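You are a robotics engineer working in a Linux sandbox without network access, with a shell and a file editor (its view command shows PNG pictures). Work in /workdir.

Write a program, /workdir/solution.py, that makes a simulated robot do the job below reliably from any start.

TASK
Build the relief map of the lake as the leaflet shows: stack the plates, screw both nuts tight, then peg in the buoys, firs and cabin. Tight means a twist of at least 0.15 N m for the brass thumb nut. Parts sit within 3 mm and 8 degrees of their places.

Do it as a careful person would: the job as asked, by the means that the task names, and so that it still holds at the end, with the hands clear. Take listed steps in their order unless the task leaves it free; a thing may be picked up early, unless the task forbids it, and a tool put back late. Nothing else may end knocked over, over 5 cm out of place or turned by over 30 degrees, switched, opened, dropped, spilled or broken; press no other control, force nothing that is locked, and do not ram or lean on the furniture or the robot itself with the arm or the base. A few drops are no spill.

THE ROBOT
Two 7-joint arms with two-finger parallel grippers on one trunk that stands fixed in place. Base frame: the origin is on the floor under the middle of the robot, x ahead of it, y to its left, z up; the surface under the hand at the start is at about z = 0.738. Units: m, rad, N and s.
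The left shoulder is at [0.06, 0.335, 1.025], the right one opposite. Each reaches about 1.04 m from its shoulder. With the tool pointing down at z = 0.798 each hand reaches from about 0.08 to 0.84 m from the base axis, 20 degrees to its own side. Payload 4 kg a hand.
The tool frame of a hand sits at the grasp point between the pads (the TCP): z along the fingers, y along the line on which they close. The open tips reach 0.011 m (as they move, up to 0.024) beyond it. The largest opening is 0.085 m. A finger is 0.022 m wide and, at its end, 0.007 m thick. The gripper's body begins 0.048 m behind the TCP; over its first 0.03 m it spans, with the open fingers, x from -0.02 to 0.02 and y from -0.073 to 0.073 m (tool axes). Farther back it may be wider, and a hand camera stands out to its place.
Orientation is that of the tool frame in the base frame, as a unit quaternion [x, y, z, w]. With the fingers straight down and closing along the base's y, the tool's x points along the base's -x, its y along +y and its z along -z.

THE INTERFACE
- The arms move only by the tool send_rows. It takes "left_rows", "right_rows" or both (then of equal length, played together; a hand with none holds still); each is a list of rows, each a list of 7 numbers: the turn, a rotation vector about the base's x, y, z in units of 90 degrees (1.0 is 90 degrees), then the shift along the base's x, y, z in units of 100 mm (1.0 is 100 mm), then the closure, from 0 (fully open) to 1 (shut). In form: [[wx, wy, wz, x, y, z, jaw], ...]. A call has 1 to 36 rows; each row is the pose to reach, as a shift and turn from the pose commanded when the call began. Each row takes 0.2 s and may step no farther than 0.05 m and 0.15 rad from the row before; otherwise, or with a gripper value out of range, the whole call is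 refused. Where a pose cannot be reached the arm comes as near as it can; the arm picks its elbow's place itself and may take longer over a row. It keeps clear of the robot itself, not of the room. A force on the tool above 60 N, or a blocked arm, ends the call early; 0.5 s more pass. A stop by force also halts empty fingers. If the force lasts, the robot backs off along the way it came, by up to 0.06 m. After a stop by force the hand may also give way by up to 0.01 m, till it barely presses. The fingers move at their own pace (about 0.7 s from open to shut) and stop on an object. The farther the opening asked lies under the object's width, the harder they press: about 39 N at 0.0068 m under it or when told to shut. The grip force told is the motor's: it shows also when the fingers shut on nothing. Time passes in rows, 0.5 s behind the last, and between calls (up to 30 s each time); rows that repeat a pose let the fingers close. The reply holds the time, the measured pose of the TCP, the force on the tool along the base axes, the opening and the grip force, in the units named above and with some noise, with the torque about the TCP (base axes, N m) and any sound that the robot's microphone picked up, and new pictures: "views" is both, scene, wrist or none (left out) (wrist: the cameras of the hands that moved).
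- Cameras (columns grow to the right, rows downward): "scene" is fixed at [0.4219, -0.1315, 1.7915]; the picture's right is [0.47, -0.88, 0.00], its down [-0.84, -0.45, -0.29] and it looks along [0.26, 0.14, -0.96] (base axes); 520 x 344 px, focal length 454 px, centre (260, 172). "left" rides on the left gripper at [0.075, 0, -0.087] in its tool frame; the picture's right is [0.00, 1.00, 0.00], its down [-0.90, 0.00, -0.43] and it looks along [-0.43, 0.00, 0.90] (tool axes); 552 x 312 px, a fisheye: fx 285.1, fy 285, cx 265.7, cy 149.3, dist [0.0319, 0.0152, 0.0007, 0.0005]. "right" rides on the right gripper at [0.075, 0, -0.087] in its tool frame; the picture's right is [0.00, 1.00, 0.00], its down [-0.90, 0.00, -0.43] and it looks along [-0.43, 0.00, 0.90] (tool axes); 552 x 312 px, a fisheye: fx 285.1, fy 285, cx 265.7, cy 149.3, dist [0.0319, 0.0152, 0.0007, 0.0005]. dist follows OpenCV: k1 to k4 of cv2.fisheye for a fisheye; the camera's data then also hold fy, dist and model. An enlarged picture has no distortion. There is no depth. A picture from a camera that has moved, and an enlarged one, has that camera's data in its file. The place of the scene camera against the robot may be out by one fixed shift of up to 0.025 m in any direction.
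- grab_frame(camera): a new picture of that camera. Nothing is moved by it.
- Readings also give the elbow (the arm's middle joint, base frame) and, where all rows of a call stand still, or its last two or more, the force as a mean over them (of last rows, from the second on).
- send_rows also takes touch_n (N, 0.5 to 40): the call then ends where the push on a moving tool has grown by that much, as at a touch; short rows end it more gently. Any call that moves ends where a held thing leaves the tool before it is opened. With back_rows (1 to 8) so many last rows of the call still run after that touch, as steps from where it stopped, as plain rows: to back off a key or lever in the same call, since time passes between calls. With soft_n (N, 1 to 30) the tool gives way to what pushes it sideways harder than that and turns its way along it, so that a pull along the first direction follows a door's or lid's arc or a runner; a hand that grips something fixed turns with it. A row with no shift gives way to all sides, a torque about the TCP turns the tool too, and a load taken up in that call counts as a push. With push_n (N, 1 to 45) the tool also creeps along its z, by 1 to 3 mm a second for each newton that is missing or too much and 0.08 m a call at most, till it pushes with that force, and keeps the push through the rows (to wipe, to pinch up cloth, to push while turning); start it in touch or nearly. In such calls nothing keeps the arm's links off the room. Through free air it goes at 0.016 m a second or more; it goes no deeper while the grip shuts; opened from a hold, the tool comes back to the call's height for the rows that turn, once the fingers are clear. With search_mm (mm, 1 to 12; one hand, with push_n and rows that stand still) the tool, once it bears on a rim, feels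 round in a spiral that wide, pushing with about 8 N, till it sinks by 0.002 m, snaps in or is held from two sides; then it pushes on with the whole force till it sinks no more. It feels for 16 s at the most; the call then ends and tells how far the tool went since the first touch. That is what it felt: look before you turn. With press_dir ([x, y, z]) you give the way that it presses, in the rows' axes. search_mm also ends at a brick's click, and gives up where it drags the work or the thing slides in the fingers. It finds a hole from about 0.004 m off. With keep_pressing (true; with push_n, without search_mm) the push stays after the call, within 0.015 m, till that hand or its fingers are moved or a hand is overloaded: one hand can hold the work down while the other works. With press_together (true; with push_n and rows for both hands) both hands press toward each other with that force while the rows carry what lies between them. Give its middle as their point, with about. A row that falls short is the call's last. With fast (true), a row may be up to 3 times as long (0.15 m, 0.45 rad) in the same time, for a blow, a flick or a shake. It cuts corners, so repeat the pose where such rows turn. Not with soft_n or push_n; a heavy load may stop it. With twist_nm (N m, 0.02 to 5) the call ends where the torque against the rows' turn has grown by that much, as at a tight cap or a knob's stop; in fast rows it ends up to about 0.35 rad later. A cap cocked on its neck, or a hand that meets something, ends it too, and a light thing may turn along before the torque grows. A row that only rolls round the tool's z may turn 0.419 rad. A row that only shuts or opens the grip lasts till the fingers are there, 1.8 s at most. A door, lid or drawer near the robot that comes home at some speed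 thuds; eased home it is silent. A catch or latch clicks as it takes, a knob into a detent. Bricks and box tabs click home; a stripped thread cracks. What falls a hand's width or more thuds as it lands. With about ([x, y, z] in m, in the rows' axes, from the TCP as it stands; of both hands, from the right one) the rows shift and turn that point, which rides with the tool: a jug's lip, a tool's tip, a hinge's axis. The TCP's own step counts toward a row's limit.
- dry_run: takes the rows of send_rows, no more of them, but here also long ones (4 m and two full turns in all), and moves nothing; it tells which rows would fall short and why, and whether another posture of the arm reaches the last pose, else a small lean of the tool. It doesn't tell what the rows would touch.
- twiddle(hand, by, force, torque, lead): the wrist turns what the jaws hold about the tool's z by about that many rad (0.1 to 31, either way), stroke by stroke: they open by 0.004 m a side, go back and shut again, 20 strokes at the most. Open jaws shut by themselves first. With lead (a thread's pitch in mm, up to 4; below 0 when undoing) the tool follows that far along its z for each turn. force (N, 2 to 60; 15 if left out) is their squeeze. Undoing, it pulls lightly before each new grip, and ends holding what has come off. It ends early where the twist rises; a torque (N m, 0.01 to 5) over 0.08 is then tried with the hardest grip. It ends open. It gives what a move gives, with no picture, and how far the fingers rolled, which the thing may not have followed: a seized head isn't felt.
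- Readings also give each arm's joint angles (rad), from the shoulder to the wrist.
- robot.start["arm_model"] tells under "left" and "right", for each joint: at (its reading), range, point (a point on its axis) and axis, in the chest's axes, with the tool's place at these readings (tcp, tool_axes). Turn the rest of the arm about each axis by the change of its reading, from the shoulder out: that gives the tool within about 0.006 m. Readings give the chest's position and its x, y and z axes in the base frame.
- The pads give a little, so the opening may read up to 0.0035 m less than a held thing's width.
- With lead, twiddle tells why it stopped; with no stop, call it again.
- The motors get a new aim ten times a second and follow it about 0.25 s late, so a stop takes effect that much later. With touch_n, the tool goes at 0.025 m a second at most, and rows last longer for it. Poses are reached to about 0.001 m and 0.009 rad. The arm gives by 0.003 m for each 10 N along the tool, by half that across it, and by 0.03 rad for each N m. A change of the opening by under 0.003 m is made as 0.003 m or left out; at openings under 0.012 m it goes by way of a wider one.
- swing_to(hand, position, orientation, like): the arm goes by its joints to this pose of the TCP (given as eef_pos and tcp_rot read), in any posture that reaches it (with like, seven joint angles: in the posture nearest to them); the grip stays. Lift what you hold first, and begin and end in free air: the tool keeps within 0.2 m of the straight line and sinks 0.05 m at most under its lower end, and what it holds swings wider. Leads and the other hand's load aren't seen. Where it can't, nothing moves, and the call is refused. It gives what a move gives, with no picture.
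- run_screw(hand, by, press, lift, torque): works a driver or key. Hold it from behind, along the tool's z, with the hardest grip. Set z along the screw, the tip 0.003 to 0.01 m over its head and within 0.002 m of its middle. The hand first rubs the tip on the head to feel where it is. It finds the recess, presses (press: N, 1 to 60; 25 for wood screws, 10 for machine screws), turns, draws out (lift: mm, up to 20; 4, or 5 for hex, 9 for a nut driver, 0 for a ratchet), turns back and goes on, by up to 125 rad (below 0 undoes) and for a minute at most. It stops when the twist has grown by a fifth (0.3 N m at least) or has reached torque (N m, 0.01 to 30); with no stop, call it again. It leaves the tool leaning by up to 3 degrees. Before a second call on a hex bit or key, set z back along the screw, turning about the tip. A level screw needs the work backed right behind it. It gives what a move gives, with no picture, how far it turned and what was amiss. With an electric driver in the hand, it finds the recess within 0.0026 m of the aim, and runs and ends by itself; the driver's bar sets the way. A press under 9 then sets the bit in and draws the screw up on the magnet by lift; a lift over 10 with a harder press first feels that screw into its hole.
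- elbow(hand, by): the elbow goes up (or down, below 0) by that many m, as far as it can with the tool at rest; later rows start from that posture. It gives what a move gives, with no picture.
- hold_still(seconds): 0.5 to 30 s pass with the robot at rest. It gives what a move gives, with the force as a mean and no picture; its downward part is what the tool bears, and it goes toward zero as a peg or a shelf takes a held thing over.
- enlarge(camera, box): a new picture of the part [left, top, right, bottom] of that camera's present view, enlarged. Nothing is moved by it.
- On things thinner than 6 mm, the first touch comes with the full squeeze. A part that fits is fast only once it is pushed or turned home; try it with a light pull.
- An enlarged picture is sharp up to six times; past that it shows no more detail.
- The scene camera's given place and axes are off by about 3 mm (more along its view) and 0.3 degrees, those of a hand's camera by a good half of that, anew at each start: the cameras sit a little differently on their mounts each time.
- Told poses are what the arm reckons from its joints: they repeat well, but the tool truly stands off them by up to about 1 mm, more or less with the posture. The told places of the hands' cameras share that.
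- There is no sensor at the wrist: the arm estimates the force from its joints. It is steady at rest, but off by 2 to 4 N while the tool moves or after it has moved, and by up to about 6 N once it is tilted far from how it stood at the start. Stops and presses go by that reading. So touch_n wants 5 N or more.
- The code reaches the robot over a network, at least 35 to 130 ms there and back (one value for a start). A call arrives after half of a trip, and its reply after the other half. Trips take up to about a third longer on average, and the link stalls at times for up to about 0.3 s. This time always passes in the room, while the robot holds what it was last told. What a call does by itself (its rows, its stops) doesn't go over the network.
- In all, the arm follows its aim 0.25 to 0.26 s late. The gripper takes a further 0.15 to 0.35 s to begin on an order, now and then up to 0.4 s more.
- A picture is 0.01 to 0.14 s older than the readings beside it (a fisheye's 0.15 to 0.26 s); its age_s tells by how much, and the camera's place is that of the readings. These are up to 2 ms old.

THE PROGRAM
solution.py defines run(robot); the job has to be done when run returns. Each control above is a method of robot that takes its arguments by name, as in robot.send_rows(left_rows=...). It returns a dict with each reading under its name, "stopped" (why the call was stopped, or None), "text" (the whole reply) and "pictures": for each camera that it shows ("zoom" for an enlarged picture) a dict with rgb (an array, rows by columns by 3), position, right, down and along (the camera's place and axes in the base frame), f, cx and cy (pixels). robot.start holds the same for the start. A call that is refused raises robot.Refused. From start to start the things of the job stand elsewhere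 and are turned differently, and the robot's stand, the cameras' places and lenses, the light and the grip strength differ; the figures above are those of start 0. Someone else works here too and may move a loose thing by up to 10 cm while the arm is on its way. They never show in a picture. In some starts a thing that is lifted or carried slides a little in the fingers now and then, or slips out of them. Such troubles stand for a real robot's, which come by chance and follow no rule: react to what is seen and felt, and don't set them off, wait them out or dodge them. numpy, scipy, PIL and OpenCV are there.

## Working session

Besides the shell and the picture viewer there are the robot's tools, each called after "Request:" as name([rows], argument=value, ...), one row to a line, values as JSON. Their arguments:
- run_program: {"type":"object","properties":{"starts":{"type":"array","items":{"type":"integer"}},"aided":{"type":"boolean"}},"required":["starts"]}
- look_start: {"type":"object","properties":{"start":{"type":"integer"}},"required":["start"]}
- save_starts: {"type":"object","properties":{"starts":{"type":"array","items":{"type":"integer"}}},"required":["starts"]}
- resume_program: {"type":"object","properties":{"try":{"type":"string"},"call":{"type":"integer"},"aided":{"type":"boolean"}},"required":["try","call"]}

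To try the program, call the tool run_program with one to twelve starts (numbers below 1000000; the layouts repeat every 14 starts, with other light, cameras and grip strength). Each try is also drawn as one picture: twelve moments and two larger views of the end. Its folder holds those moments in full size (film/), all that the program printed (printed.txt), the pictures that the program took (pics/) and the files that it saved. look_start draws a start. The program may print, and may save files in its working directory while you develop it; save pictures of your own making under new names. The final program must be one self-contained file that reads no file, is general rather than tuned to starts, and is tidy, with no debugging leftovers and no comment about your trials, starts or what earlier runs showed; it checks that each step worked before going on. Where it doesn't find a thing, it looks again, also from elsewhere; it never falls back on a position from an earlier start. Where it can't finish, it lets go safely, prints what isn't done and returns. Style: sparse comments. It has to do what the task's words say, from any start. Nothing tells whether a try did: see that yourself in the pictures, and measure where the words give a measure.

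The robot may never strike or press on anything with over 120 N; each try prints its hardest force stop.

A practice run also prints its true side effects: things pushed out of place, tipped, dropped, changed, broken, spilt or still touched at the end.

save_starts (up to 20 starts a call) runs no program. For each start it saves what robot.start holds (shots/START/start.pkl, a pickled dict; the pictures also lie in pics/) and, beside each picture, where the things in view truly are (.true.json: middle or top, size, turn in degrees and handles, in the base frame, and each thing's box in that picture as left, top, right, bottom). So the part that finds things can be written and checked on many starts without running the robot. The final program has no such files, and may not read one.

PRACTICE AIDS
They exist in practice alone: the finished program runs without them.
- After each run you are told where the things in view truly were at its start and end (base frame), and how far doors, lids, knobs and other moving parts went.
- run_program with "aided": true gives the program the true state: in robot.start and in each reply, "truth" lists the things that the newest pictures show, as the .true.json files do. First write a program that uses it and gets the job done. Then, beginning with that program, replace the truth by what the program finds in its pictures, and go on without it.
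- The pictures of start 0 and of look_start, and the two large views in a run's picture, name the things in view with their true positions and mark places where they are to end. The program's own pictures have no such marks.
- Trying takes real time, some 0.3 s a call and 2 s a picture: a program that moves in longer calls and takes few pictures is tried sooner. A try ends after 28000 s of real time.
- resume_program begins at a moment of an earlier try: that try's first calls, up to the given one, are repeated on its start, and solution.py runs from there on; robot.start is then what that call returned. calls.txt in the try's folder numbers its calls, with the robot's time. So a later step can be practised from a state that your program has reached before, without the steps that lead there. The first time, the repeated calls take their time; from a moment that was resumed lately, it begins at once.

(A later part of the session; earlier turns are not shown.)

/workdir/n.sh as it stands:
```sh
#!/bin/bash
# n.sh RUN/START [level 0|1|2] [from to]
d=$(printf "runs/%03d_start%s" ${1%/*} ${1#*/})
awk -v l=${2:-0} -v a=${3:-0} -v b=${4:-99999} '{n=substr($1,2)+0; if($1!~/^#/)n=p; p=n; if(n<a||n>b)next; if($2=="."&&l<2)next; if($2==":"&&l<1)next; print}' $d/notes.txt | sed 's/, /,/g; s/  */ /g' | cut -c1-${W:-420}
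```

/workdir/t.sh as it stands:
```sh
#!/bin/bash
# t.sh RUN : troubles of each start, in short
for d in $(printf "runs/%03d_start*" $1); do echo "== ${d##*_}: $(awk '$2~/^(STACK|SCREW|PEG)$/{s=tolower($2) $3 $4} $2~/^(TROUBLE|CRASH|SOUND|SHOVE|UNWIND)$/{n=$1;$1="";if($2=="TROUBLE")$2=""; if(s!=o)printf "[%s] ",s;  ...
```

```bash
cd /workdir; ./t.sh 44 | sed 's/SOUND[^;]*;//g' | cut -c1-1700
```

```text
== start112: #75 ==MESSED cabin up; #106 seen cabin@[329, -9, 765]tilt144 0.77; #184 seen cabin@[629, 479, 743] 0.94; #200  #200 ==MESSED cabin drop; #230 seen cabin@[473, 155, 765]tilt144 0.77; #240 cabin has moved; #271 seen cabin@[473, 152, 765]tilt144 0.81; #281 cabin has moved; #312 seen cabin@[473, 154, 765]tilt144 0.80; #389 seen cabin@[691, -450, 743] 0.93; #405 ==MESSED nut drop; #435 seen nut@[461, -463, 755]tilt90 0.84; #446 nut has moved; #477 seen nut@[511, -473, 755]tilt90 0.84; #493 nut has slipped; #530 seen nut@[641, -389, 744] 0.83; #575 ==MESSED cabin up; #606 seen cabin@[413, -212, 766]tilt144 0.78; #683 seen cabin@[362, 178, 744] 0.92; #698 ==MESSED fir drop; #728 seen fir@[459, 143, 752]tilt90 0.80; #762 fir has moved; #793 seen fir@[499, -105, 743] 0.85; #796 UNWIND; #820 ==MESSED cabin drop; #850 seen cabin@[638, -582, 766]tilt144 0.72; #872 right hand did not arrive: stopped in row 17 (right hand): h; #902 seen cabin@[435, 75, 758]tilt86 0.74; #955 seen cabin@[480, 118, 744] 0.93; #955 SHOVE red@[533, -227, 753]; #967 there was no good grip on red buoy; #967 MESS FAILED red drop Trouble('there was no good grip on red buoy; #967 ==MESSED red drop; #997 seen red@[826, 199, 753] 0.87; 
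== start113: #97 ==MESSED cabin up; #128 seen cabin@[326, 24, 766]tilt144 0.80; #204 seen cabin@[659, -389, 744] 0.92; #221 ==MESSED cabin drop; #251 seen cabin@[434, -275, 766]tilt144 0.78; #329 seen cabin@[450, 181, 744] 0.93; #345  #345 ==MESSED nut drop; #375 seen nut@[471, -369, 753]tilt103 0.70; #381 nut part is not where it was; #411 seen nut@[472, -369, 755]tilt102 0.70; #417 nut part is not where it was; #447 seen nut@[471, -368, 754]tilt103 0.71; #531 seen nut@[661, -240, 744] 0.89; #577 ==MESSED cabin up; #608 seen cabin@[530, -476, 766]tilt144 0.82; #684 seen cabin@[599, 32, 743] 0.92; #704 there was no good grip on fir; #704 MESS FAILED fir drop Trouble('there was no good grip on fir'); #704 ==MESSED fir drop; #735 seen fir@[510, -28, 744] 0.81; #751 ==MESSED cabin drop; #781 seen cabin@[367, 213, 750]tilt86 0.81; #834 seen cabin@[630, -180, 744] 0.95; #850 ==MESSED red drop; #880 seen red@[390, 361, 750]tilt90 0.75; #934 seen red@[421, -29, 744] 0.87; 
== start114: #75 ==MESSED cabin up; #106 seen cabin@[360, 261, 770]tilt144 0.84; #183 seen cabin@[630, 331, 748] 0.96; #199 ==MESSED cabin drop; #229 seen cabin@[446, -50, 755]tilt86 0.84; #244 right hand did not arrive: stopped in row 32 (right hand): h; #274 seen cabin@[409, 87, 770]tilt144 0.76; #351 seen cabin@[660, -421, 748] 0.94; #351 SHOVE nut@[669, -303, 748]; #364 there was no good grip on nut; #364 MESS FAILED nut drop Trouble('there was no good grip on nut'); #364 ==MESSED nut drop; #394 seen nut@[669, -287, 748] 0.90; #439 ==MESSED cabin up; #470 seen cabin@[503, -451, 770]tilt144 0.80; #547 seen cabin@[390, 211, 748] 0.91; #563 ==MESSED fir drop; #593 seen fir@[372, 407, 761]tilt105 0.77; #643 left hand did not arrive: stopped in row 5 (left hand): held; #673 seen fir@[514, 33, 755] 0.92; #690  #690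 ==MESSED cabin drop; #720 seen cabin@[596, -480, 771]tilt144 0.79; #798 seen cabin@[691, -481, 749] 0.93; #813 ==MESSED red drop; #843 seen red@[437, 170, 755]tilt90 0.77; #896 seen red@[601, 481, 749] 0.86; 
== start115: #75 ==MESSED cabin up; #106 seen cabin@[242, 470, 770]tilt144 0.62; #112 cabin part is not where it was; #142 seen cabin@[384, 59, 770]tilt144 0.72; #221 seen cabin@[361, 181, 747] 0.91; #237 ==MESSED cabin drop; #267 seen cabin@[523, -247, 755]tilt86 0.83; #287 there was no good grip on cabin; #318 seen cabin@[468, -11, 754]tilt86 0.76; #372 seen cabin@[661, -481, 747] 0.93; #372 SHOVE nut@[571, -351, 747]; #385 there was no good grip on nut; #385 MESS FAILED nut drop Trouble('there was no good grip on nut'); #385 ==MESSED nut drop; #415 seen nut@[584, -349, 758]tilt90 0.79; #427 fingers missed nut; #458 seen nut@[585, -347, 747] 0.77; #503 ==MESSED cabin up; #534 seen cabin@[356, -94, 769]tilt144 0.74; #610 seen cabin@[362, 210, 748] 0.92; #626 ==MESSED fir drop; #656 seen fir@[550, -415, 756]tilt90 0.79; #698 UNWIND; #723 seen fir@[692, -481, 748] 0.82; #739 ==MESSED cabin drop; #769 seen cabin@[507, -73, 755]tilt86 0.65; #797 UNWIND; #836 seen cabin@[391, -211, 748] 0.90; #855 there was no good grip on red buoy; #855 MESS FAILED red drop Trouble('there was no good grip on red buoy; #855 ==MESSED red drop; #886 seen red@[629, -134, 748] 0.84; 
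== start116: #104 ==MESSED cabin up; #135 seen cabin@[234, -269, 760]tilt144 0.74; #141 cabin part is not where it was; #171 seen cabin@[234, -286, 760]tilt144 0.70; #177 cabin part is not where it was; #207 seen cabin@[225, -203, 760]tilt144 0.69; #213 cabin part is not where it was; #243 seen cabin@[327, 20, 760]tilt144 0.69; #319 seen cabin@[661, -300, 738] 0.94; #335 ==MESSED cabin drop; #365 seen cabin@[469, -206, 746]tilt86 0.87; #418 seen cabin@[391, 211, 738] 0.92; #434  #434 ==MESSED nut drop; #435  #520 UNSEEN; #606"; #692"; #778"; #864"; #950"; 
== start117: #122 ==MESSED cabin up; #153 seen cabin@[409, -476, 753]tilt144 0.85; #172 right hand did not arrive: stopped in row 9 (right hand): he; #203 seen cabin@[366, 91, 740]tilt86 0.68; #256 seen cabin@[389, -179, 731] 0.91; #272 ==MESSED cabin drop; #302 seen cabin@[428, -184, 753]tilt144 0.79; #339 right hand did not arrive: stopped in row 36 (right hand): h; #369 seen cabin@[514, 15, 754]tilt86 0.77; #422 seen cabin@[450, -30, 731] 0.91; #422 SHOVE nut@[757, -300, 731]; #435 there was no good grip on nut; #435 MESS FAILED nut drop Trouble('there was no good grip on nut'); #435 ==MESSED nut drop; #465 seen nut@[769, -299, 731] 0.86; #503 left hand did not arrive: stopped in row 5 (left hand): held; #503 MESS FAILED cabin up Trouble('the left hand did not arrive: stopped ; #503 ==MESSED cabin up; #533 seen cabin@[409, 345, 738]tilt86 0.53; #555 left hand did not arrive: stopped in row 24 (left hand): hel; #585 seen cabin@[448, 130, 752]tilt144 0.83; #661 seen cabin@[389, -179, 731] 0.91; #661 SHOVE fir@[711, 372, 740]; #673 there was no good grip on fir; #673 MESS FAILED fir drop Trouble('there was no good grip on fir'); #673 ==MESSED fir drop; #703 seen fir@[509, -217, 741] 0.92; #721 ==MESSED cabin drop; #751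 seen cabin@[388, 80, 753]tilt144 0.79; #790 left hand did not arrive: stopped in row 35 (left hand): hel; #820 seen cabin@[423, -24, 739]tilt86 0.69; #874 seen cabin@[717, -450, 731] 0.92; #891 ==MESSED red drop; #922 seen red@[298, 414, 738]tilt90 0.58; #937 UNWIND; #990 seen red@[360, -210, 732] 0.82; 
== start118: #76 ==MESSED cabin up; #107 seen cabin@[395, 399, 757]tilt144 0.69; #112 UNWIND; #115 left hand did not arrive: out of reach; #145 seen cabin@[390, 383, 757]tilt144 0.78; #221 seen cabin@[389, -121, 735] 0.92; #237 ==MESSED cabin drop; #267 seen cabin@[417, 97, 757]tilt144 0.77; #284 cabin has moved; #315 seen cabin@[416, 97, 757]tilt144 0.75; #334 cabin has moved; #365 seen cabin@[415, 97, 757]tilt144 0.76; #384 cabin has moved; #415 seen cabin@[416, 97, 758]tilt144 0.76; #443 left hand did not arrive: stopped in row 14 (left hand): for; #481 seen cabin@[462, -28, 746]tilt86 0.68; #534 seen cabin@[330, 181, 736] 0.88; #534 SHOVE nut@[846, -176, 736]; #547 there was no good grip on nut; #547 MESS FAILED nut drop Trouble('there was no good grip on nut'); #547 ==MESSED nut drop; #577 seen nut@[850, -183, 736] 0.83; #626 ==MESSED cabin up; #657 seen cabin@[411, -57, 757]tilt144 0.74; #734 seen cabin@[330, -120, 735] 0.91; #754 there was no good grip on fir; #754 MESS FAILED fir drop Trouble('there was no good grip on fir'); #754 ==MESSED fir drop; #785 seen fir@[820, 32, 736] 0.82; #801 ==MESSED cabin drop; #831 seen cabin@[441, -124, 744]tilt86 0.77; #884 seen cabin@[360, 92, 736] 0.90; #887 UNWIND; #909 ==MESSED red drop; #939 seen red@[506, 106, 755]tilt90 0.76; #991 seen red@[390, -211, 736] 0.82; 
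== start119: #105 ==MESSED cabin up; #136 seen cabin@[352, 416, 757]tilt144 0.80; #190 UNWIND; #229 seen cabin@[359, -179, 734] 0.92; #247 ==MESSED cabin drop; #278 seen cabin@[380, 416, 756]tilt144 0.79; #289 cabin has moved; #348 seen cabin@[376, 413, 756]tilt144 0.72; #359 cabin has moved; #418 seen cabin@[375, 411, 756]tilt144 0.71; #429 cabin has moved; #488 seen cabin@[372, 408, 756]tilt144 0.70; #499 cabin has moved; #530 seen cabin@[372, 408, 756]tilt144 0.75; #541 cabin has moved; #600 seen cabin@[371, 407, 756]tilt144 0.69; #611 cabin has moved; 
```

```bash
cd /workdir && W=230 ./n.sh 44/119 1 278 289 | grep -v world; W=230 ./n.sh 44/119 1 349 359; W=230 ./n.sh 44/112 1 231 240;  W=230 ./n.sh 44/112 1 313 335; W=230 ./n.sh 44/118 1 268 284; W=330 ./n.sh 44/118 2 440 446
```

```text
#278 : fit 506 fit_board purple [87,88,89,90,91,92,93,94,95,96,97,98] q1.00 d[-0.1,0.0,0.3] r[-0.1,0.4,-0.0]
#278 : fit 507 fit_board blue [87,88,89,90,91,92,93,94,95,96,97,98] q0.95 d[0.0,-0.1,0.2] r[-0.1,0.0,-0.0]
#278 : fit 508 fit_board teal [87,88,89,90,91,92,93,94,95,96,97,98] q0.94 d[0.1,-0.1,0.1] r[0.0,-0.3,-0.0]
#278 : fit 509 fit_board green [87,88,89,90,91,92,93,94,95,96,97,98] q0.94 d[-0.2,0.1,-0.3] r[-0.0,0.4,-0.0]
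#278 : fit 510 fit_board base [87,88,89,90,91,92,93,94,95,96,97,98] q0.72 d[-0.1,-0.1,0.1] r[0.0,0.0,0.0]
#278 : fit 511 fit_board rack [87,88,89,90,91,92,93,94,95,96,97,98] q0.97 d[-0.1,0.0,0.4] r[-0.0,0.1,-0.0]
#278 : fit 512 fit_board leaflet [87,88,89,90,91,92,93,94,95,96,97,98] q0.86 d[0.1,0.3,-0.6] r[-0.1,0.1,-0.0]
#278 : fit 513 fitted white [93,97] q0.99 d[-0.1,-0.1,0.1] r[-0.0,0.0,-0.1]
#278 : fit 514 fitted white [93,97] q0.49 d[-1.7,1.6,0.1] r[-0.0,0.0,-5.8]
#278 : fit 515 fitted white [93,97] q0.51 d[1.4,1.2,0.1] r[-0.0,0.0,4.3]
#278 : fit 516 fitted white [88] q0.85 d[-0.0,0.3,-0.0] r[-0.0,0.0,-0.5]
#278 : fit 517 fitted white [88] q0.70 d[0.1,-0.5,0.0] r[-0.0,0.0,0.3]
#278 : fit 518 fitted white [88] q0.50 d[0.2,-0.8,0.0] r[-0.0,-0.0,-0.1]
#278 : fit 519 fitted red [93] q1.00 d[-0.0,0.3,-0.0] r[0.0,0.0,0.1]
#278 : fit 520 fitted red [93] q0.42 d[-0.1,1.0,0.0] r[0.0,-0.0,-0.0]
#278 : fit 521 fitted red [93] q0.40 d[1.3,-0.2,0.0] r[0.0,0.0,4.2]
#278 : fit 522 fitted cabin [93] q0.23 d[-0.6,-1.4,-0.0] r[-0.0,-0.0,4.3]
#278 : fit 523 fitted red [87] q1.00 d[0.2,-0.2,-0.0] r[0.0,0.0,-0.8]
#278 : fit 524 fitted red [87] q0.24 d[0.2,0.0,-0.0] r[-0.0,0.0,0.4]
#278 : fit 525 fitted red [87] q0.27 d[-0.2,-0.1,0.0] r[0.0,0.0,-0.3]
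#278 : fit 526 fitted cabin [87] q0.29 d[-0.8,-0.7,0.0] r[0.0,-0.0,0.8]
#278 : fit 527 fitted yellow [88,93] q0.86 d[-0.1,-0.3,0.1] r[-0.0,0.0,-1.2]
#278 : fit 528 fitted yellow [88,93] q0.54 d[-2.0,1.3,-0.0] r[-0.0,-0.0,5.8]
#278 : fit 529 fitted yellow [88,93] q0.53 d[2.3,1.3,-0.1] r[0.0,0.0,-8.1]
#278 : fit 530 fitted yellow [88,92] q0.87 d[-0.2,-0.4,-0.0] r[-0.0,0.0,-1.3]
#278 : fit 531 fitted yellow [88,92] q0.29 d[0.0,0.3,0.0] r[-0.0,-0.0,0.1]
#278 : fit 532 fitted yellow [88,92] q0.34 d[-1.2,-0.4,0.0] r[-0.0,0.0,2.9]
#278 : fit 533 fitted fir [92,97] q0.78 d[1.2,-2.6,0.2] r[-0.0,0.0,-0.1]
#278 : fit 534 fitted fir [92,97] q0.38 d[1.2,-0.8,-0.1] r[-0.0,0.0,1.9]
#278 : fit 535 fitted fir [92,97] q0.36 d[-1.4,-1.8,-0.1] r[0.0,-0.0,-6.8]
#278 : fit 536 fitted fir [92,97] q0.40 d[1.6,-0.5,-0.1] r[0.0,0.0,4.6]
#278 : fit 537 fitted fir [92,97] q0.56 d[1.2,0.4,0.9] r[-3.9,1.2,0.2]
#278 : fit 538 fitted fir [92,97] q0.57 d[0.5,-1.1,1.0] r[-0.2,-1.3,-0.9]
#278 : fit 539 fitted fir [92,97] q0.46 d[1.5,-1.8,-1.6] r[-4.9,-4.9,-0.1]
#278 : fit 540 fitted fir [92,97] q0.58 d[1.0,-2.9,1.1] r[5.0,0.3,-3.1]
#278 : fit 541 fitted fir [93,97] q0.98 d[0.1,-0.4,0.1] r[-0.0,0.0,0.1]
#278 : fit 542 fitted fir [93,97] q0.47 d[-0.1,-0.9,-0.0] r[0.0,-0.0,-1.9]
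#278 : fit 543 fitted fir [93,97] q0.41 d[0.1,0.2,0.0] r[-0.0,-0.0,3.7]
#278 : fit 544 fitted fir [93,97] q0.44 d[0.8,-0.7,-0.0] r[0.0,-0.0,-0.3]
#278 : fit 545 fitted fir [89,90] q1.00 d[0.1,-0.0,-0.0] r[-0.0,-0.0,1.3]
#278 : fit 546 fitted fir [89,90] q0.45 d[-1.4,0.5,0.0] r[-0.0,0.0,-3.1]
#278 : fit 547 fitted fir [89,90] q0.32 d[-1.6,-1.9,-0.0] r[0.0,0.0,-1.1]
#278 : fit 548 fitted fir [89,90] q0.22 d[-1.1,-0.6,-0.0] r[0.0,-0.0,-0.1]
#278 : fit 549 fitted red [93] q1.00 d[-0.0,0.3,-0.0] r[0.0,0.0,0.1]
#278 : fit 550 fitted red [93] q0.42 d[-0.1,1.0,0.0] r[0.0,-0.0,-0.0]
#278 : fit 551 fitted red [93] q0.40 d[1.3,-0.2,0.0] r[0.0,0.0,4.2]
#278 : fit 552 fitted cabin [93] q0.23 d[-0.6,-1.4,-0.0] r[-0.0,-0.0,4.3]
#278 : fit 553 fitted red [87] q1.00 d[0.2,-0.2,-0.0] r[0.0,0.0,-0.8]
#278 : fit 554 fitted red [87] q0.24 d[0.2,0.0,-0.0] r[-0.0,0.0,0.4]
#278 : fit 555 fitted red [87] q0.27 d[-0.2,-0.1,0.0] r[0.0,0.0,-0.3]
#278 : fit 556 fitted cabin [87] q0.29 d[-0.8,-0.7,0.0] r[0.0,-0.0,0.8]
#278 : fit 557 fitted upturned [90,93,95] q0.02 d[0.6,-0.3,0.0] r[-0.0,-0.0,-1.4]
#278 : fit 558 fitted upturned [90,93,95] q0.01 d[0.1,0.3,-0.0] r[-0.0,0.0,1.9]
#278 : fit 559 fitted upturned [90,93,95] q0.17 d[1.8,-1.2,0.6] r[-6.7,-2.2,6.5]
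#278 : fit 560 fitted upturned [90,93,95] q0.17 d[-0.6,-1.9,1.5] r[-4.1,-0.7,-3.6]
#278 : fit 561 fitted upturned [90,93,95] q0.15 d[-0.5,-1.8,-1.0] r[2.4,-4.1,2.3]
#278 : fit 562 fitted upturned [90,93,95] q0.07 d[-1.6,-1.9,-0.2] r[-1.9,2.9,6.0]
#278 : fit 563 fitted upturned [96] q0.13 d[0.0,0.9,-0.0] r[0.0,0.0,-1.7]
#278 : fit 564 fitted upturned [96] q0.15 d[0.2,0.3,-0.0] r[-0.0,0.0,-0.5]
#278 : fit 565 fitted upturned [97] q0.13 d[0.1,-0.1,0.0] r[0.0,-0.0,2.5]
#278 : fit 566 fitted upturned [97] q0.08 d[0.9,-0.0,-0.0] r[0.0,-0.0,0.6]
#278 : fit 567 fitted upturned [88,93] q0.02 d[-0.1,-0.3,-0.0] r[0.0,0.0,2.0]
#278 : fit 568 fitted upturned [88,93] q0.04 d[-0.2,0.5,0.0] r[-0.0,0.0,1.9]
#278 : fit 569 fitted upturned [88,93] q0.14 d[-0.3,0.2,0.9] r[2.6,3.2,0.9]
#278 : fit 570 fitted upturned [88,93] q0.12 d[-1.0,-0.1,0.7] r[0.5,-3.7,3.2]
#278 : fit 571 fitted upturned [88,93] q0.05 d[0.2,-2.2,0.2] r[-0.6,-0.1,0.9]
#278 : fit 572 fitted upturned [88,93] q0.12 d[0.4,0.0,0.8] r[-4.7,-3.4,-9.3]
#278 : fit 573 fitted upturned [91] q0.42 d[0.1,-0.6,-0.0] r[0.0,-0.0,3.4]
#278 : fit 574 fitted upturned [91] q0.43 d[-0.1,-0.9,-0.0] r[0.0,0.0,1.8]
#278 : fit 575 fitted upturned [88,93,97] q0.06 d[-0.2,0.0,-0.0] r[-0.0,0.0,-0.1]
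#278 : fit 576 fitted upturned [88,93,97] q0.05 d[-0.4,1.2,0.0] r[0.0,0.0,-3.7]
#278 : fit 577 fitted upturned [88,93,97] q0.12 d[0.7,1.2,-0.1] r[-0.5,-6.8,-7.9]
#278 : fit 578 fitted upturned [88,93,97] q0.13 d[-0.4,-0.1,-1.0] r[4.6,-3.5,5.3]
#278 : fit 579 fitted upturned [88,93,97] q0.08 d[-1.7,1.0,-0.4] r[2.8,4.6,4.6]
#278 : fit 580 fitted upturned [88,93,97] q0.11 d[-1.9,0.4,-1.1] r[3.6,4.6,-1.4]
#278 : fit 581 fitted upturned [98] q0.29 d[0.1,-0.7,-0.0] r[0.0,-0.0,-1.0]
#278 : fit 582 fitted upturned [98] q0.24 d[0.7,-0.2,-0.0] r[0.0,0.0,-3.1]
#278 : fit 583 fitted upturned [96] q0.06 d[0.2,-0.4,0.0] r[0.0,0.0,-2.9]
#278 : fit 584 fitted upturned [96] q0.16 d[0.0,-0.2,0.0] r[-0.0,0.0,2.6]
#278 : fit 585 fitted upturned [96] q0.06 d[-0.6,-0.3,0.0] r[0.0,-0.0,0.6]
#278 : fit 586 fitted upturned [96] q0.08 d[-1.1,-0.9,0.0] r[-0.0,-0.0,-0.5]
#278 : fit 587 fitted upturned [97] q0.33 d[0.3,0.3,0.0] r[-0.0,-0.0,3.2]
#278 : fit 588 fitted upturned [97] q0.31 d[-0.3,-0.2,0.0] r[-0.0,-0.0,-0.7]
#278 : fit 589 fitted upturned [93] q0.06 d[-0.1,-0.5,-0.0] r[0.0,-0.0,0.5]
#278 : fit 590 fitted upturned [93] q0.06 d[0.2,-0.5,-0.0] r[0.0,0.0,-0.3]
#278 : fit 591 fitted upturned [98] q0.11 d[-0.8,-0.5,0.1] r[0.0,0.0,-0.6]
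#278 : fit 592 fitted upturned [98] q0.00 d[0.0,0.0,0.0] r[0.0,0.0,0.0]
#278 : fit 593 fitted upturned [93,97] q0.06 d[-0.1,0.5,0.0] r[0.0,-0.0,5.0]
#278 : fit 594 fitted upturned [93,97] q0.06 d[-0.4,0.5,0.0] r[0.0,-0.0,5.4]
#278 : fit 595 fitted upturned [93,97] q0.08 d[-1.7,0.8,0.0] r[0.0,0.0,7.3]
#278 : fit 596 fitted upturned [93,97] q0.00 d[0.0,0.0,0.0] r[0.0,0.0,0.0]
#278 : fit 597 fitted upturned [93,97] q0.04 d[-0.1,0.2,1.2] r[3.0,5.0,-0.0]
#278 : fit 598 fitted upturned [93,97] q0.00 d[0.0,0.0,0.0] r[0.0,0.0,0.0]
#278 : fit 599 fitted upturned [93,97] q0.05 d[0.8,0.6,1.1] r[-2.6,-1.4,2.9]
#278 : fit 600 fitted upturned [93,97] q0.06 d[2.2,1.5,0.7] r[-1.0,0.6,1.8]
#278 : fit 601 fitted upturned [98] q0.10 d[1.0,1.1,-0.0] r[-0.0,-0.0,-0.3]
#278 : fit 602 fitted upturned [98] q0.07 d[1.0,0.3,-0.0] r[0.0,-0.0,0.4]
#278 : fit 603 fitted upturned [98] q0.16 d[-0.8,1.1,0.0] r[-0.0,-0.0,-0.1]
#278 : fit 604 fitted upturned [98] q0.10 d[1.0,0.7,-0.0] r[-0.0,-0.0,3.9]
#278 : fit 605 fitted upturned [87] q0.00 d[0.0,0.0,0.0] r[0.0,0.0,0.0]
#278 : fit 606 fitted upturned [87] q0.00 d[0.0,0.0,0.0] r[0.0,0.0,0.0]
#278 : fit 607 fitted upturned [88,93] q0.03 d[0.1,-1.6,0.1] r[-0.0,0.0,0.8]
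#278 : fit 608 fitted upturned [88,93] q0.03 d[-0.3,-0.6,0.0] r[-0.0,-0.0,-1.6]
#278 : fit 609 fitted upturned [88,93] q0.09 d[-0.9,0.5,-0.5] r[5.8,-2.9,7.4]
#278 : fit 610 fitted upturned [88,93] q0.11 d[0.2,-0.5,0.1] r[2.3,0.3,0.3]
#278 : fit 611 fitted upturned [88,93] q0.07 d[1.4,-0.6,-0.1] r[-1.2,-2.4,-1.2]
#278 : fit 612 fitted upturned [88,93] q0.10 d[0.6,0.5,0.7] r[4.0,-2.7,4.1]
#278 : fit 613 fitted upturned [96] q0.33 d[0.2,-0.4,0.0] r[-0.0,0.0,2.2]
#278 : fit 614 fitted upturned [96] q0.07 d[0.4,-1.4,0.0] r[0.0,0.0,3.4]
#278 : fit 615 fitted upturned [98] q0.15 d[-0.3,0.9,-0.1] r[-0.0,0.0,3.6]
#278 : fit 616 fitted upturned [98] q0.08 d[0.4,0.9,-0.1] r[-0.0,0.0,-1.2]
#278 : fit 617 fitted upturned [96] q0.12 d[0.4,-0.5,0.0] r[-0.0,-0.0,-0.6]
#278 : fit 618 fitted upturned [96] q0.04 d[-0.3,-0.4,0.0] r[-0.0,-0.0,-0.8]
#278 : fit 619 fitted upturned [88,93] q0.04 d[-1.0,0.3,0.0] r[-0.0,-0.0,-4.3]
#278 : fit 620 fitted upturned [88,93] q0.03 d[-0.7,0.2,-0.0] r[-0.0,0.0,0.2]
#278 : fit 621 fitted upturned [88,93] q0.09 d[0.2,-2.1,0.5] r[-6.4,-1.4,-0.4]
#278 : fit 622 fitted upturned [88,93] q0.08 d[0.5,-0.4,-0.7] r[-0.1,-0.1,0.4]
#278 : fit 623 fitted upturned [88,93] q0.10 d[1.0,1.5,0.2] r[6.3,-3.2,1.3]
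#278 : fit 624 fitted upturned [88,93] q0.04 d[0.3,-0.0,0.4] r[1.0,1.8,-3.2]
#278 : fit 625 fitted upturned [88] q0.00 d[0.0,0.0,0.0] r[0.0,0.0,0.0]
#278 : fit 626 fitted upturned [88] q0.00 d[0.0,0.0,0.0] r[0.0,0.0,0.0]
#278 : fit 627 fitted upturned [88] q0.00 d[0.0,0.0,0.0] r[0.0,0.0,0.0]
#278 : fit 628 fitted upturned [88] q0.00 d[0.0,0.0,0.0] r[0.0,0.0,0.0]
#278 : fit 629 fitted upturned [87] q0.00 d[0.0,0.0,0.0] r[0.0,0.0,0.0]
#278 : fit 630 fitted upturned [87] q0.00 d[0.0,0.0,0.0] r[0.0,0.0,0.0]
#278 : fit 631 fitted upturned [87] q0.00 d[0.0,0.0,0.0] r[0.0,0.0,0.0]
#278 : fit 632 fitted upturned [87] q0.00 d[0.0,0.0,0.0] r[0.0,0.0,0.0]
#278 : fit 633 fitted upturned [88,93] q0.01 d[0.8,-0.5,0.0] r[0.0,0.0,-1.8]
#278 : fit 634 fitted upturned [88,93] q0.00 d[0.0,0.0,0.0] r[0.0,0.0,0.0]
#278 : fit 635 fitted upturned [88,93] q0.06 d[1.7,-2.0,-0.5] r[-3.0,-0.1,-1.4]
#278 : fit 636 fitted upturned [88,93] q0.12 d[-0.3,1.5,-1.1] r[5.7,-0.6,-7.8]
#278 : fit 637 fitted upturned [88,93] q0.14 d[0.9,0.9,-0.6] r[-6.4,4.2,1.5]
#278 : fit 638 fitted upturned [88,93] q0.14 d[1.8,0.2,2.7] r[-5.8,-4.0,2.3]
#278 : fit 639 fitted nut [95] q0.55 d[-0.3,0.1,-0.0] r[-0.0,-0.0,-0.2]
#278 : fit 640 fitted nut [95] q0.67 d[0.6,0.4,0.0] r[-0.0,0.0,-2.8]
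#278 : fit 641 fitted nut [95] q0.44 d[-0.1,0.0,-0.0] r[-0.0,0.0,1.0]
#278 : fit 642 fitted nut [94] q1.00 d[-1.1,0.6,-0.0] r[-0.0,-0.0,-0.2]
#278 : fit 643 fitted nut [94] q0.83 d[-0.5,0.4,-0.0] r[0.0,0.0,-2.7]
#278 : fit 644 fitted nut [94] q0.72 d[0.2,0.2,0.0] r[0.0,0.0,-0.6]
#278 : fit 645 fitted nut [90,95] q0.47 d[0.1,0.3,0.0] r[-0.0,0.0,2.2]
#278 : fit 646 fitted nut [90,95] q0.35 d[-1.3,-0.8,-0.1] r[-0.0,-0.0,-1.0]
#278 : fit 647 fitted nut [90,95] q0.16 d[-0.0,0.3,0.0] r[0.0,0.0,-0.0]
#278 : fit 648 fitted nut [90,95] q0.41 d[-0.6,0.4,-0.1] r[-0.0,-0.0,-3.9]
#278 : fit 649 fitted nut [90,95] q0.45 d[-0.7,0.6,-0.7] r[1.1,-3.7,-3.9]
#278 : fit 650 fitted nut [90,95] q0.40 d[0.6,-0.3,0.8] r[0.4,1.1,-1.2]
#278 : fit 651 fitted nut [90,95] q0.56 d[-1.7,-0.6,-0.5] r[-0.3,-6.7,-5.2]
#278 : fit 652 fitted nut [90,95] q0.24 d[0.2,0.9,0.8] r[1.8,-2.2,3.0]
#278 : fit 653 fitted nut [90,95] q0.24 d[0.5,0.2,0.0] r[0.0,0.0,0.3]
#278 : fit 654 fitted nut [90,95] q0.25 d[1.2,0.1,-0.1] r[0.0,-0.0,-1.5]
#278 : fit 655 fitted nut [90,95] q0.42 d[-0.9,-0.2,0.1] r[-0.0,-0.0,-3.3]
#278 : fit 656 fitted nut [90,95] q0.16 d[-0.0,0.9,0.0] r[-0.0,0.0,-0.6]
#278 : fit 657 fitted nut [90,95] q0.39 d[0.2,1.9,1.9] r[-3.0,-6.5,3.2]
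#278 : fit 658 fitted nut [90,95] q0.41 d[-1.8,0.5,-0.2] r[1.7,-2.5,-8.7]
#278 : fit 659 fitted nut [90,95] q0.21 d[1.7,0.7,0.7] r[1.2,4.5,-3.9]
#278 : fit 660 fitted nut [90,95] q0.28 d[0.1,0.5,-0.7] r[0.4,0.5,0.2]
#278 : fit 661 fitted nut [90,95] q0.50 d[-0.0,0.1,-0.0] r[0.0,-0.0,3.2]
#278 : fit 662 fitted nut [90,95] q0.40 d[-1.4,-0.3,0.1] r[0.0,-0.0,1.7]
#278 : fit 663 fitted nut [90,95] q0.39 d[1.5,0.0,0.0] r[0.0,0.0,-0.2]
#278 : fit 664 fitted nut [90,95] q0.38 d[1.4,-0.5,-0.0] r[0.0,0.0,0.2]
#278 : fit 665 fitted nut [90,95] q0.47 d[-0.1,-0.4,-0.6] r[1.7,-4.2,-6.3]
#278 : fit 666 fitted nut [90,95] q0.47 d[0.5,0.8,0.0] r[1.1,-0.6,-2.5]
#278 : fit 667 fitted nut [90,95] q0.75 d[-0.8,2.4,-0.1] r[-0.7,-4.1,-8.3]
#278 : fit 668 fitted nut [90,95] q0.54 d[1.3,-1.7,-0.7] r[-3.2,6.9,-3.9]
#278 survey = () 11s
#278 : state 7
#278 TROUBLE seen cabin@[380,416,756]tilt144 0.79
#278 CLEAR_AWAY cabin@[380,416,756]tilt144
#278 plan cabin@[380,416,756]tilt144 () = [left c2.0 g0.3 w22 h-72 l-24 -> table [354,-20] h-60 l34] 2s
#284 : fit 669 fitted upturned [99,100] q0.29 d[0.9,-1.3,-0.2] r[0.0,0.0,1.5]
#284 : fit 670 fitted upturned [99,100] q0.27 d[0.4,0.7,-0.1] r[-0.0,-0.0,1.1]
#284 : fit 671 fitted upturned [99,100] q0.30 d[0.8,-0.6,0.3] r[-1.1,3.4,0.7]
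#284 : fit 672 fitted upturned [99,100] q0.28 d[-0.1,3.0,-2.9] r[-3.8,-1.5,-6.7]
#284 : fit 673 fitted upturned [99,100] q0.32 d[0.3,-0.0,-0.7] r[1.4,1.8,-4.4]
#284 : fit 674 fitted upturned [99,100] q0.25 d[0.0,1.7,-1.3] r[-4.0,-1.0,-1.9]
#284 : fit 675 refine_part cabin [99,100] q0.48 d[0.1,0.3,-0.0] r[0.1,0.8,0.2]
#284 refine_part cabin@[376,410,756]tilt145 (,) = 1s
#284 TAKE cabin@[376,410,756]tilt145 [left c0.7 g0.3 w22 h-28 l-25 -> table [354,-20] h-60 l34]
#289 : fit 676 fit_near_hand cabin [101] q0.28 d[-0.7,-0.9,0.3] r[0.0,-0.0,-0.0]
#289 TROUBLE the cabin has moved
#289 : at run:2355 clear_away:2009 fetch:1909 take:1804 Trouble('the cabin has moved')
#289 RECOVER
#354 : fit 1124 fitted upturned [126,127] q0.26 d[0.5,-0.6,-0.2] r[-0.0,0.0,-1.6]
#354 : fit 1125 fitted upturned [126,127] q0.26 d[0.6,-0.2,-0.0] r[0.0,-0.0,-0.7]
#354 : fit 1126 fitted upturned [126,127] q0.34 d[1.9,0.0,0.3] r[-3.1,-2.6,3.8]
#354 : fit 1127 fitted upturned [126,127] q0.26 d[-0.7,0.9,-1.6] r[-2.7,-3.4,-1.7]
#354 : fit 1128 fitted upturned [126,127] q0.24 d[1.5,1.0,-0.3] r[-1.1,2.8,-4.2]
#354 : fit 1129 fitted upturned [126,127] q0.29 d[2.5,1.5,1.3] r[-8.1,4.3,-1.2]
#354 : fit 1130 refine_part cabin [126,127] q0.49 d[-0.1,0.4,-0.3] r[-0.9,0.3,0.6]
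#354 refine_part cabin@[374,409,755]tilt144 (,) = 1s
#354 TAKE cabin@[374,409,755]tilt144 [left c0.7 g0.3 w22 h-31 l-24 -> table [532,472] h45 l34]
#359 : fit 1131 fit_near_hand cabin [128] q0.27 d[-0.3,-0.1,0.3] r[0.0,-0.0,0.0]
#359 TROUBLE the cabin has moved
#359 : at run:2355 clear_away:2009 fetch:1909 take:1804 Trouble('the cabin has moved')
#359 RECOVER
#236 : fit 739 fitted upturned [87,88] q0.30 d[-2.1,-0.9,0.0] r[-0.0,0.0,-0.1]
#236 : fit 740 fitted upturned [87,88] q0.21 d[-0.3,-0.3,-0.1] r[-0.0,0.0,1.2]
#236 : fit 741 fitted upturned [87,88] q0.28 d[-0.7,0.1,0.7] r[-3.7,-0.1,-0.8]
#236 : fit 742 fitted upturned [87,88] q0.28 d[-0.1,-0.4,-0.2] r[1.8,5.3,2.4]
#236 : fit 743 fitted upturned [87,88] q0.28 d[-0.7,-1.1,-0.8] r[1.8,-1.8,3.0]
#236 : fit 744 fitted upturned [87,88] q0.20 d[-0.4,0.2,-1.1] r[-3.6,1.9,1.4]
#236 : fit 745 refine_part cabin [87,88] q0.54 d[-1.2,0.1,-0.2] r[-1.3,-0.4,0.2]
#236 refine_part cabin@[472,156,765]tilt143 (,) = 1s
#236 TAKE cabin@[472,156,765]tilt143 [right c2.3 g1.5 w22 h-15 l2 -> table [349,160] h60 l59]
#240 : fit 746 fit_near_hand cabin [89] q0.36 d[-0.6,0.0,0.4] r[0.1,-0.0,0.0]
#240 TROUBLE the cabin has moved
#240 : at run:2355 clear_away:2009 fetch:1909 take:1804 Trouble('the cabin has moved')
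#240 RECOVER
#318 : fit 1261 fitted upturned [117,118] q0.32 d[-1.6,-0.1,0.0] r[-0.0,0.0,-1.0]
#318 : fit 1262 fitted upturned [117,118] q0.27 d[-0.3,0.5,0.0] r[0.0,-0.0,-6.0]
#318 : fit 1263 fitted upturned [117,118] q0.31 d[-0.3,0.3,0.7] r[-1.8,-0.4,-1.9]
#318 : fit 1264 fitted upturned [117,118] q0.26 d[0.1,0.9,0.4] r[0.3,1.2,1.0]
#318 : fit 1265 fitted upturned [117,118] q0.32 d[0.8,-0.9,-2.1] r[4.7,7.2,3.1]
#318 : fit 1266 fitted upturned [117,118] q0.29 d[-0.4,-0.3,-0.3] r[-2.1,-4.2,5.4]
#318 : fit 1267 refine_part cabin [117,118] q0.59 d[-1.5,0.2,-1.3] r[-1.5,-0.4,0.7]
#318 refine_part cabin@[472,155,764]tilt143 (,) = 1s
#318 TAKE cabin@[472,155,764]tilt143 [left c3.1 g2.4 w22 h-15 l2 -> table [414,-97] h-75 l59]
#322 : fit 1268 fit_near_hand cabin [119] q0.42 d[-0.2,-0.0,0.1] r[0.0,-0.0,0.0]
#327 : fit 1269 fit_near_hand cabin [120] q0.69 d[-0.2,0.6,-0.4] r[-0.2,-0.0,0.1]
#327 : fit 1270 fit_near_hand cabin [120] q0.68 d[-0.2,0.6,-0.3] r[0.0,0.1,0.1]
#331 press 0.0010 6 = 0.0008 0s
#333 plan cabin@[416,-104,750]tilt86 () = [right c1.3 g0.3 w22 h-75 l-26 -> table [672,-445] h-15 l60] 1s
#273 : fit 886 fitted cabin [100,101] q0.86 d[1.4,2.4,-0.1] r[-0.0,-0.0,6.4]
#273 : fit 887 fitted cabin [100,101] q0.86 d[-1.9,-3.5,-0.0] r[-0.0,-0.0,-8.2]
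#273 : fit 888 fitted cabin [100,101] q0.43 d[-0.0,0.6,0.0] r[-0.0,0.0,-1.5]
#273 : fit 889 fitted cabin [100,101] q0.57 d[-0.6,-1.5,0.2] r[-0.0,0.0,-3.5]
#273 : fit 890 refine_part cabin [100,101] q0.84 d[0.0,-0.1,0.0] r[0.1,-0.4,-0.1]
#273 refine_part cabin@[435,98,745]tilt86 (,) = 1s
#273 plan cabin@[435,98,745]tilt86 () = [left c1.5 g0.2 w16 h-23 l1 -> table [362,-33] h-53 l1] 2s
#279 : fit 891 fitted cabin [102,103] q0.30 d[0.6,-0.4,0.1] r[0.0,-0.0,2.1]
#279 : fit 892 fitted cabin [102,103] q0.20 d[0.3,-1.1,-0.0] r[0.0,-0.0,-1.7]
#279 : fit 893 fitted cabin [102,103] q0.26 d[0.1,-0.1,-0.0] r[-0.0,0.0,-0.1]
#279 : fit 894 fitted cabin [102,103] q0.21 d[1.1,0.0,-0.1] r[-0.0,-0.0,1.2]
#279 : fit 895 fitted cabin [102,103] q0.56 d[2.0,-0.5,1.8] r[-5.7,-0.2,-2.0]
#279 : fit 896 fitted cabin [102,103] q0.48 d[3.1,2.6,0.1] r[0.8,-1.4,13.1]
#279 : fit 897 fitted cabin [102,103] q0.30 d[0.3,1.0,-1.4] r[1.2,-1.1,4.8]
#279 : fit 898 fitted cabin [102,103] q0.42 d[1.2,-3.8,0.6] r[0.1,-1.9,-10.9]
#279 : fit 899 fitted upturned [102,103] q0.21 d[0.6,0.8,0.1] r[-0.0,0.0,-2.7]
#279 : fit 900 fitted upturned [102,103] q0.22 d[1.1,0.2,-0.1] r[-0.0,0.0,1.4]
#279 : fit 901 fitted upturned [102,103] q0.47 d[1.0,-1.1,1.5] r[-1.4,-5.7,-2.9]
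#279 : fit 902 fitted upturned [102,103] q0.38 d[0.4,0.7,-1.9] r[2.9,-3.2,-3.1]
#279 : fit 903 fitted upturned [102,103] q0.50 d[2.7,1.9,-1.3] r[-1.7,-2.5,10.3]
#279 : fit 904 fitted upturned [102,103] q0.26 d[0.3,0.8,-0.6] r[1.1,-1.9,-3.7]
#279 : fit 905 refine_part cabin [102,103] q0.54 d[0.2,0.2,0.3] r[0.9,0.9,0.6]
#279 refine_part cabin@[436,100,750]tilt61 (,) = 4s
#279 TAKE cabin@[436,100,750]tilt61 [left c0.4 g0.2 w16 h-21 l-19 -> table [361,-31] h-53 l6]
#284 : fit 906 fit_near_hand cabin [104] q0.32 d[-0.2,-0.9,-0.1] r[-0.0,0.0,-0.0]
#284 TROUBLE the cabin has moved
#284 : at run:2355 clear_away:2009 fetch:1909 take:1804 Trouble('the cabin has moved')
#284 RECOVER
#440 : fit 1648 fit_near_hand cabin [156] q0.51 d[-0.7,0.8,-0.6] r[2.3,0.2,-0.1]
#440 : fit 1649 fit_near_hand cabin [156] q0.31 d[-0.2,-0.1,0.2] r[-0.6,-0.1,0.0]
#442 . l rows7 t 776.0 [390.4,7.7,826.2] F [0.1,-0.2,-0.7] T [0.06,0.29,-0.3] w 18.5 41.1 
#442 . JOINTS [-0.1,0.8,-0.8,2.2,0.3,0.1,0.7] [-0.6,0.2,-0.8,-0.0,1.8,-0.4,-1.7]
#443 . l rows18 {'touch_n': 12} t 779.6 [390.3,7.3,776.5] F [-0.2,0.0,-1.0] T [-0.07,0.1,-0.12] w 17.8 40.3 stopped in row 14 (left hand): the force on the tool changed by as much as was asked; the commanded pose now lies on the row's line,as far along as the tool got
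#443 . JOINTS [-0.0,0.9,-0.7,2.2,0.4,-0.1,0.7] [-0.5,0.1,-0.7,-0.0,-1.0,0.4,1.2]
#443 . TEXT {"left joints allow a turn about the tool's z of": [3.491,-5.76],'stopped in row 14 (left hand)': "the force on the tool changed by as much as was asked; the commanded pose now lies on the row's line,as far along as the tool got"}
#443 TROUBLE the left hand did not arrive: stopped in row 14 (left hand): the force on the tool changed by as much as was asked; the commanded pose now lies on the row's line,as far along as the tool got
#443 : at run:2355 clear_away:2009 fetch:1912 put:1995 lay_down:1980 move:1110 glide:1105 Trouble("the left hand did not arrive: stopped in row 14 (left hand): the force on the tool changed by as much as was asked; the commanded pose now lies on the row's line,as far along as the tool got")
#443 RECOVER
#444 . l rows7 t 781.8 [390.6,7.9,825.8] F [0.3,0.4,-1.4] T [0.04,0.08,-0.12] w 17.8 41.0 
#444 . JOINTS [-0.1,0.8,-0.8,2.2,0.3,0.1,0.7] [-0.6,0.2,-0.8,-0.0,1.8,-0.4,-1.7]
#446 . l rows11 t 784.7 [446.0,6.8,825.7] F [1.1,0.1,0.1] T [0.25,0.13,-0.2] w 17.8 40.7 
#446 . JOINTS [0.3,0.6,-0.4,2.2,-0.0,-0.2,0.4] [-0.3,0.0,-0.4,-0.0,-0.9,0.1,0.9]
```

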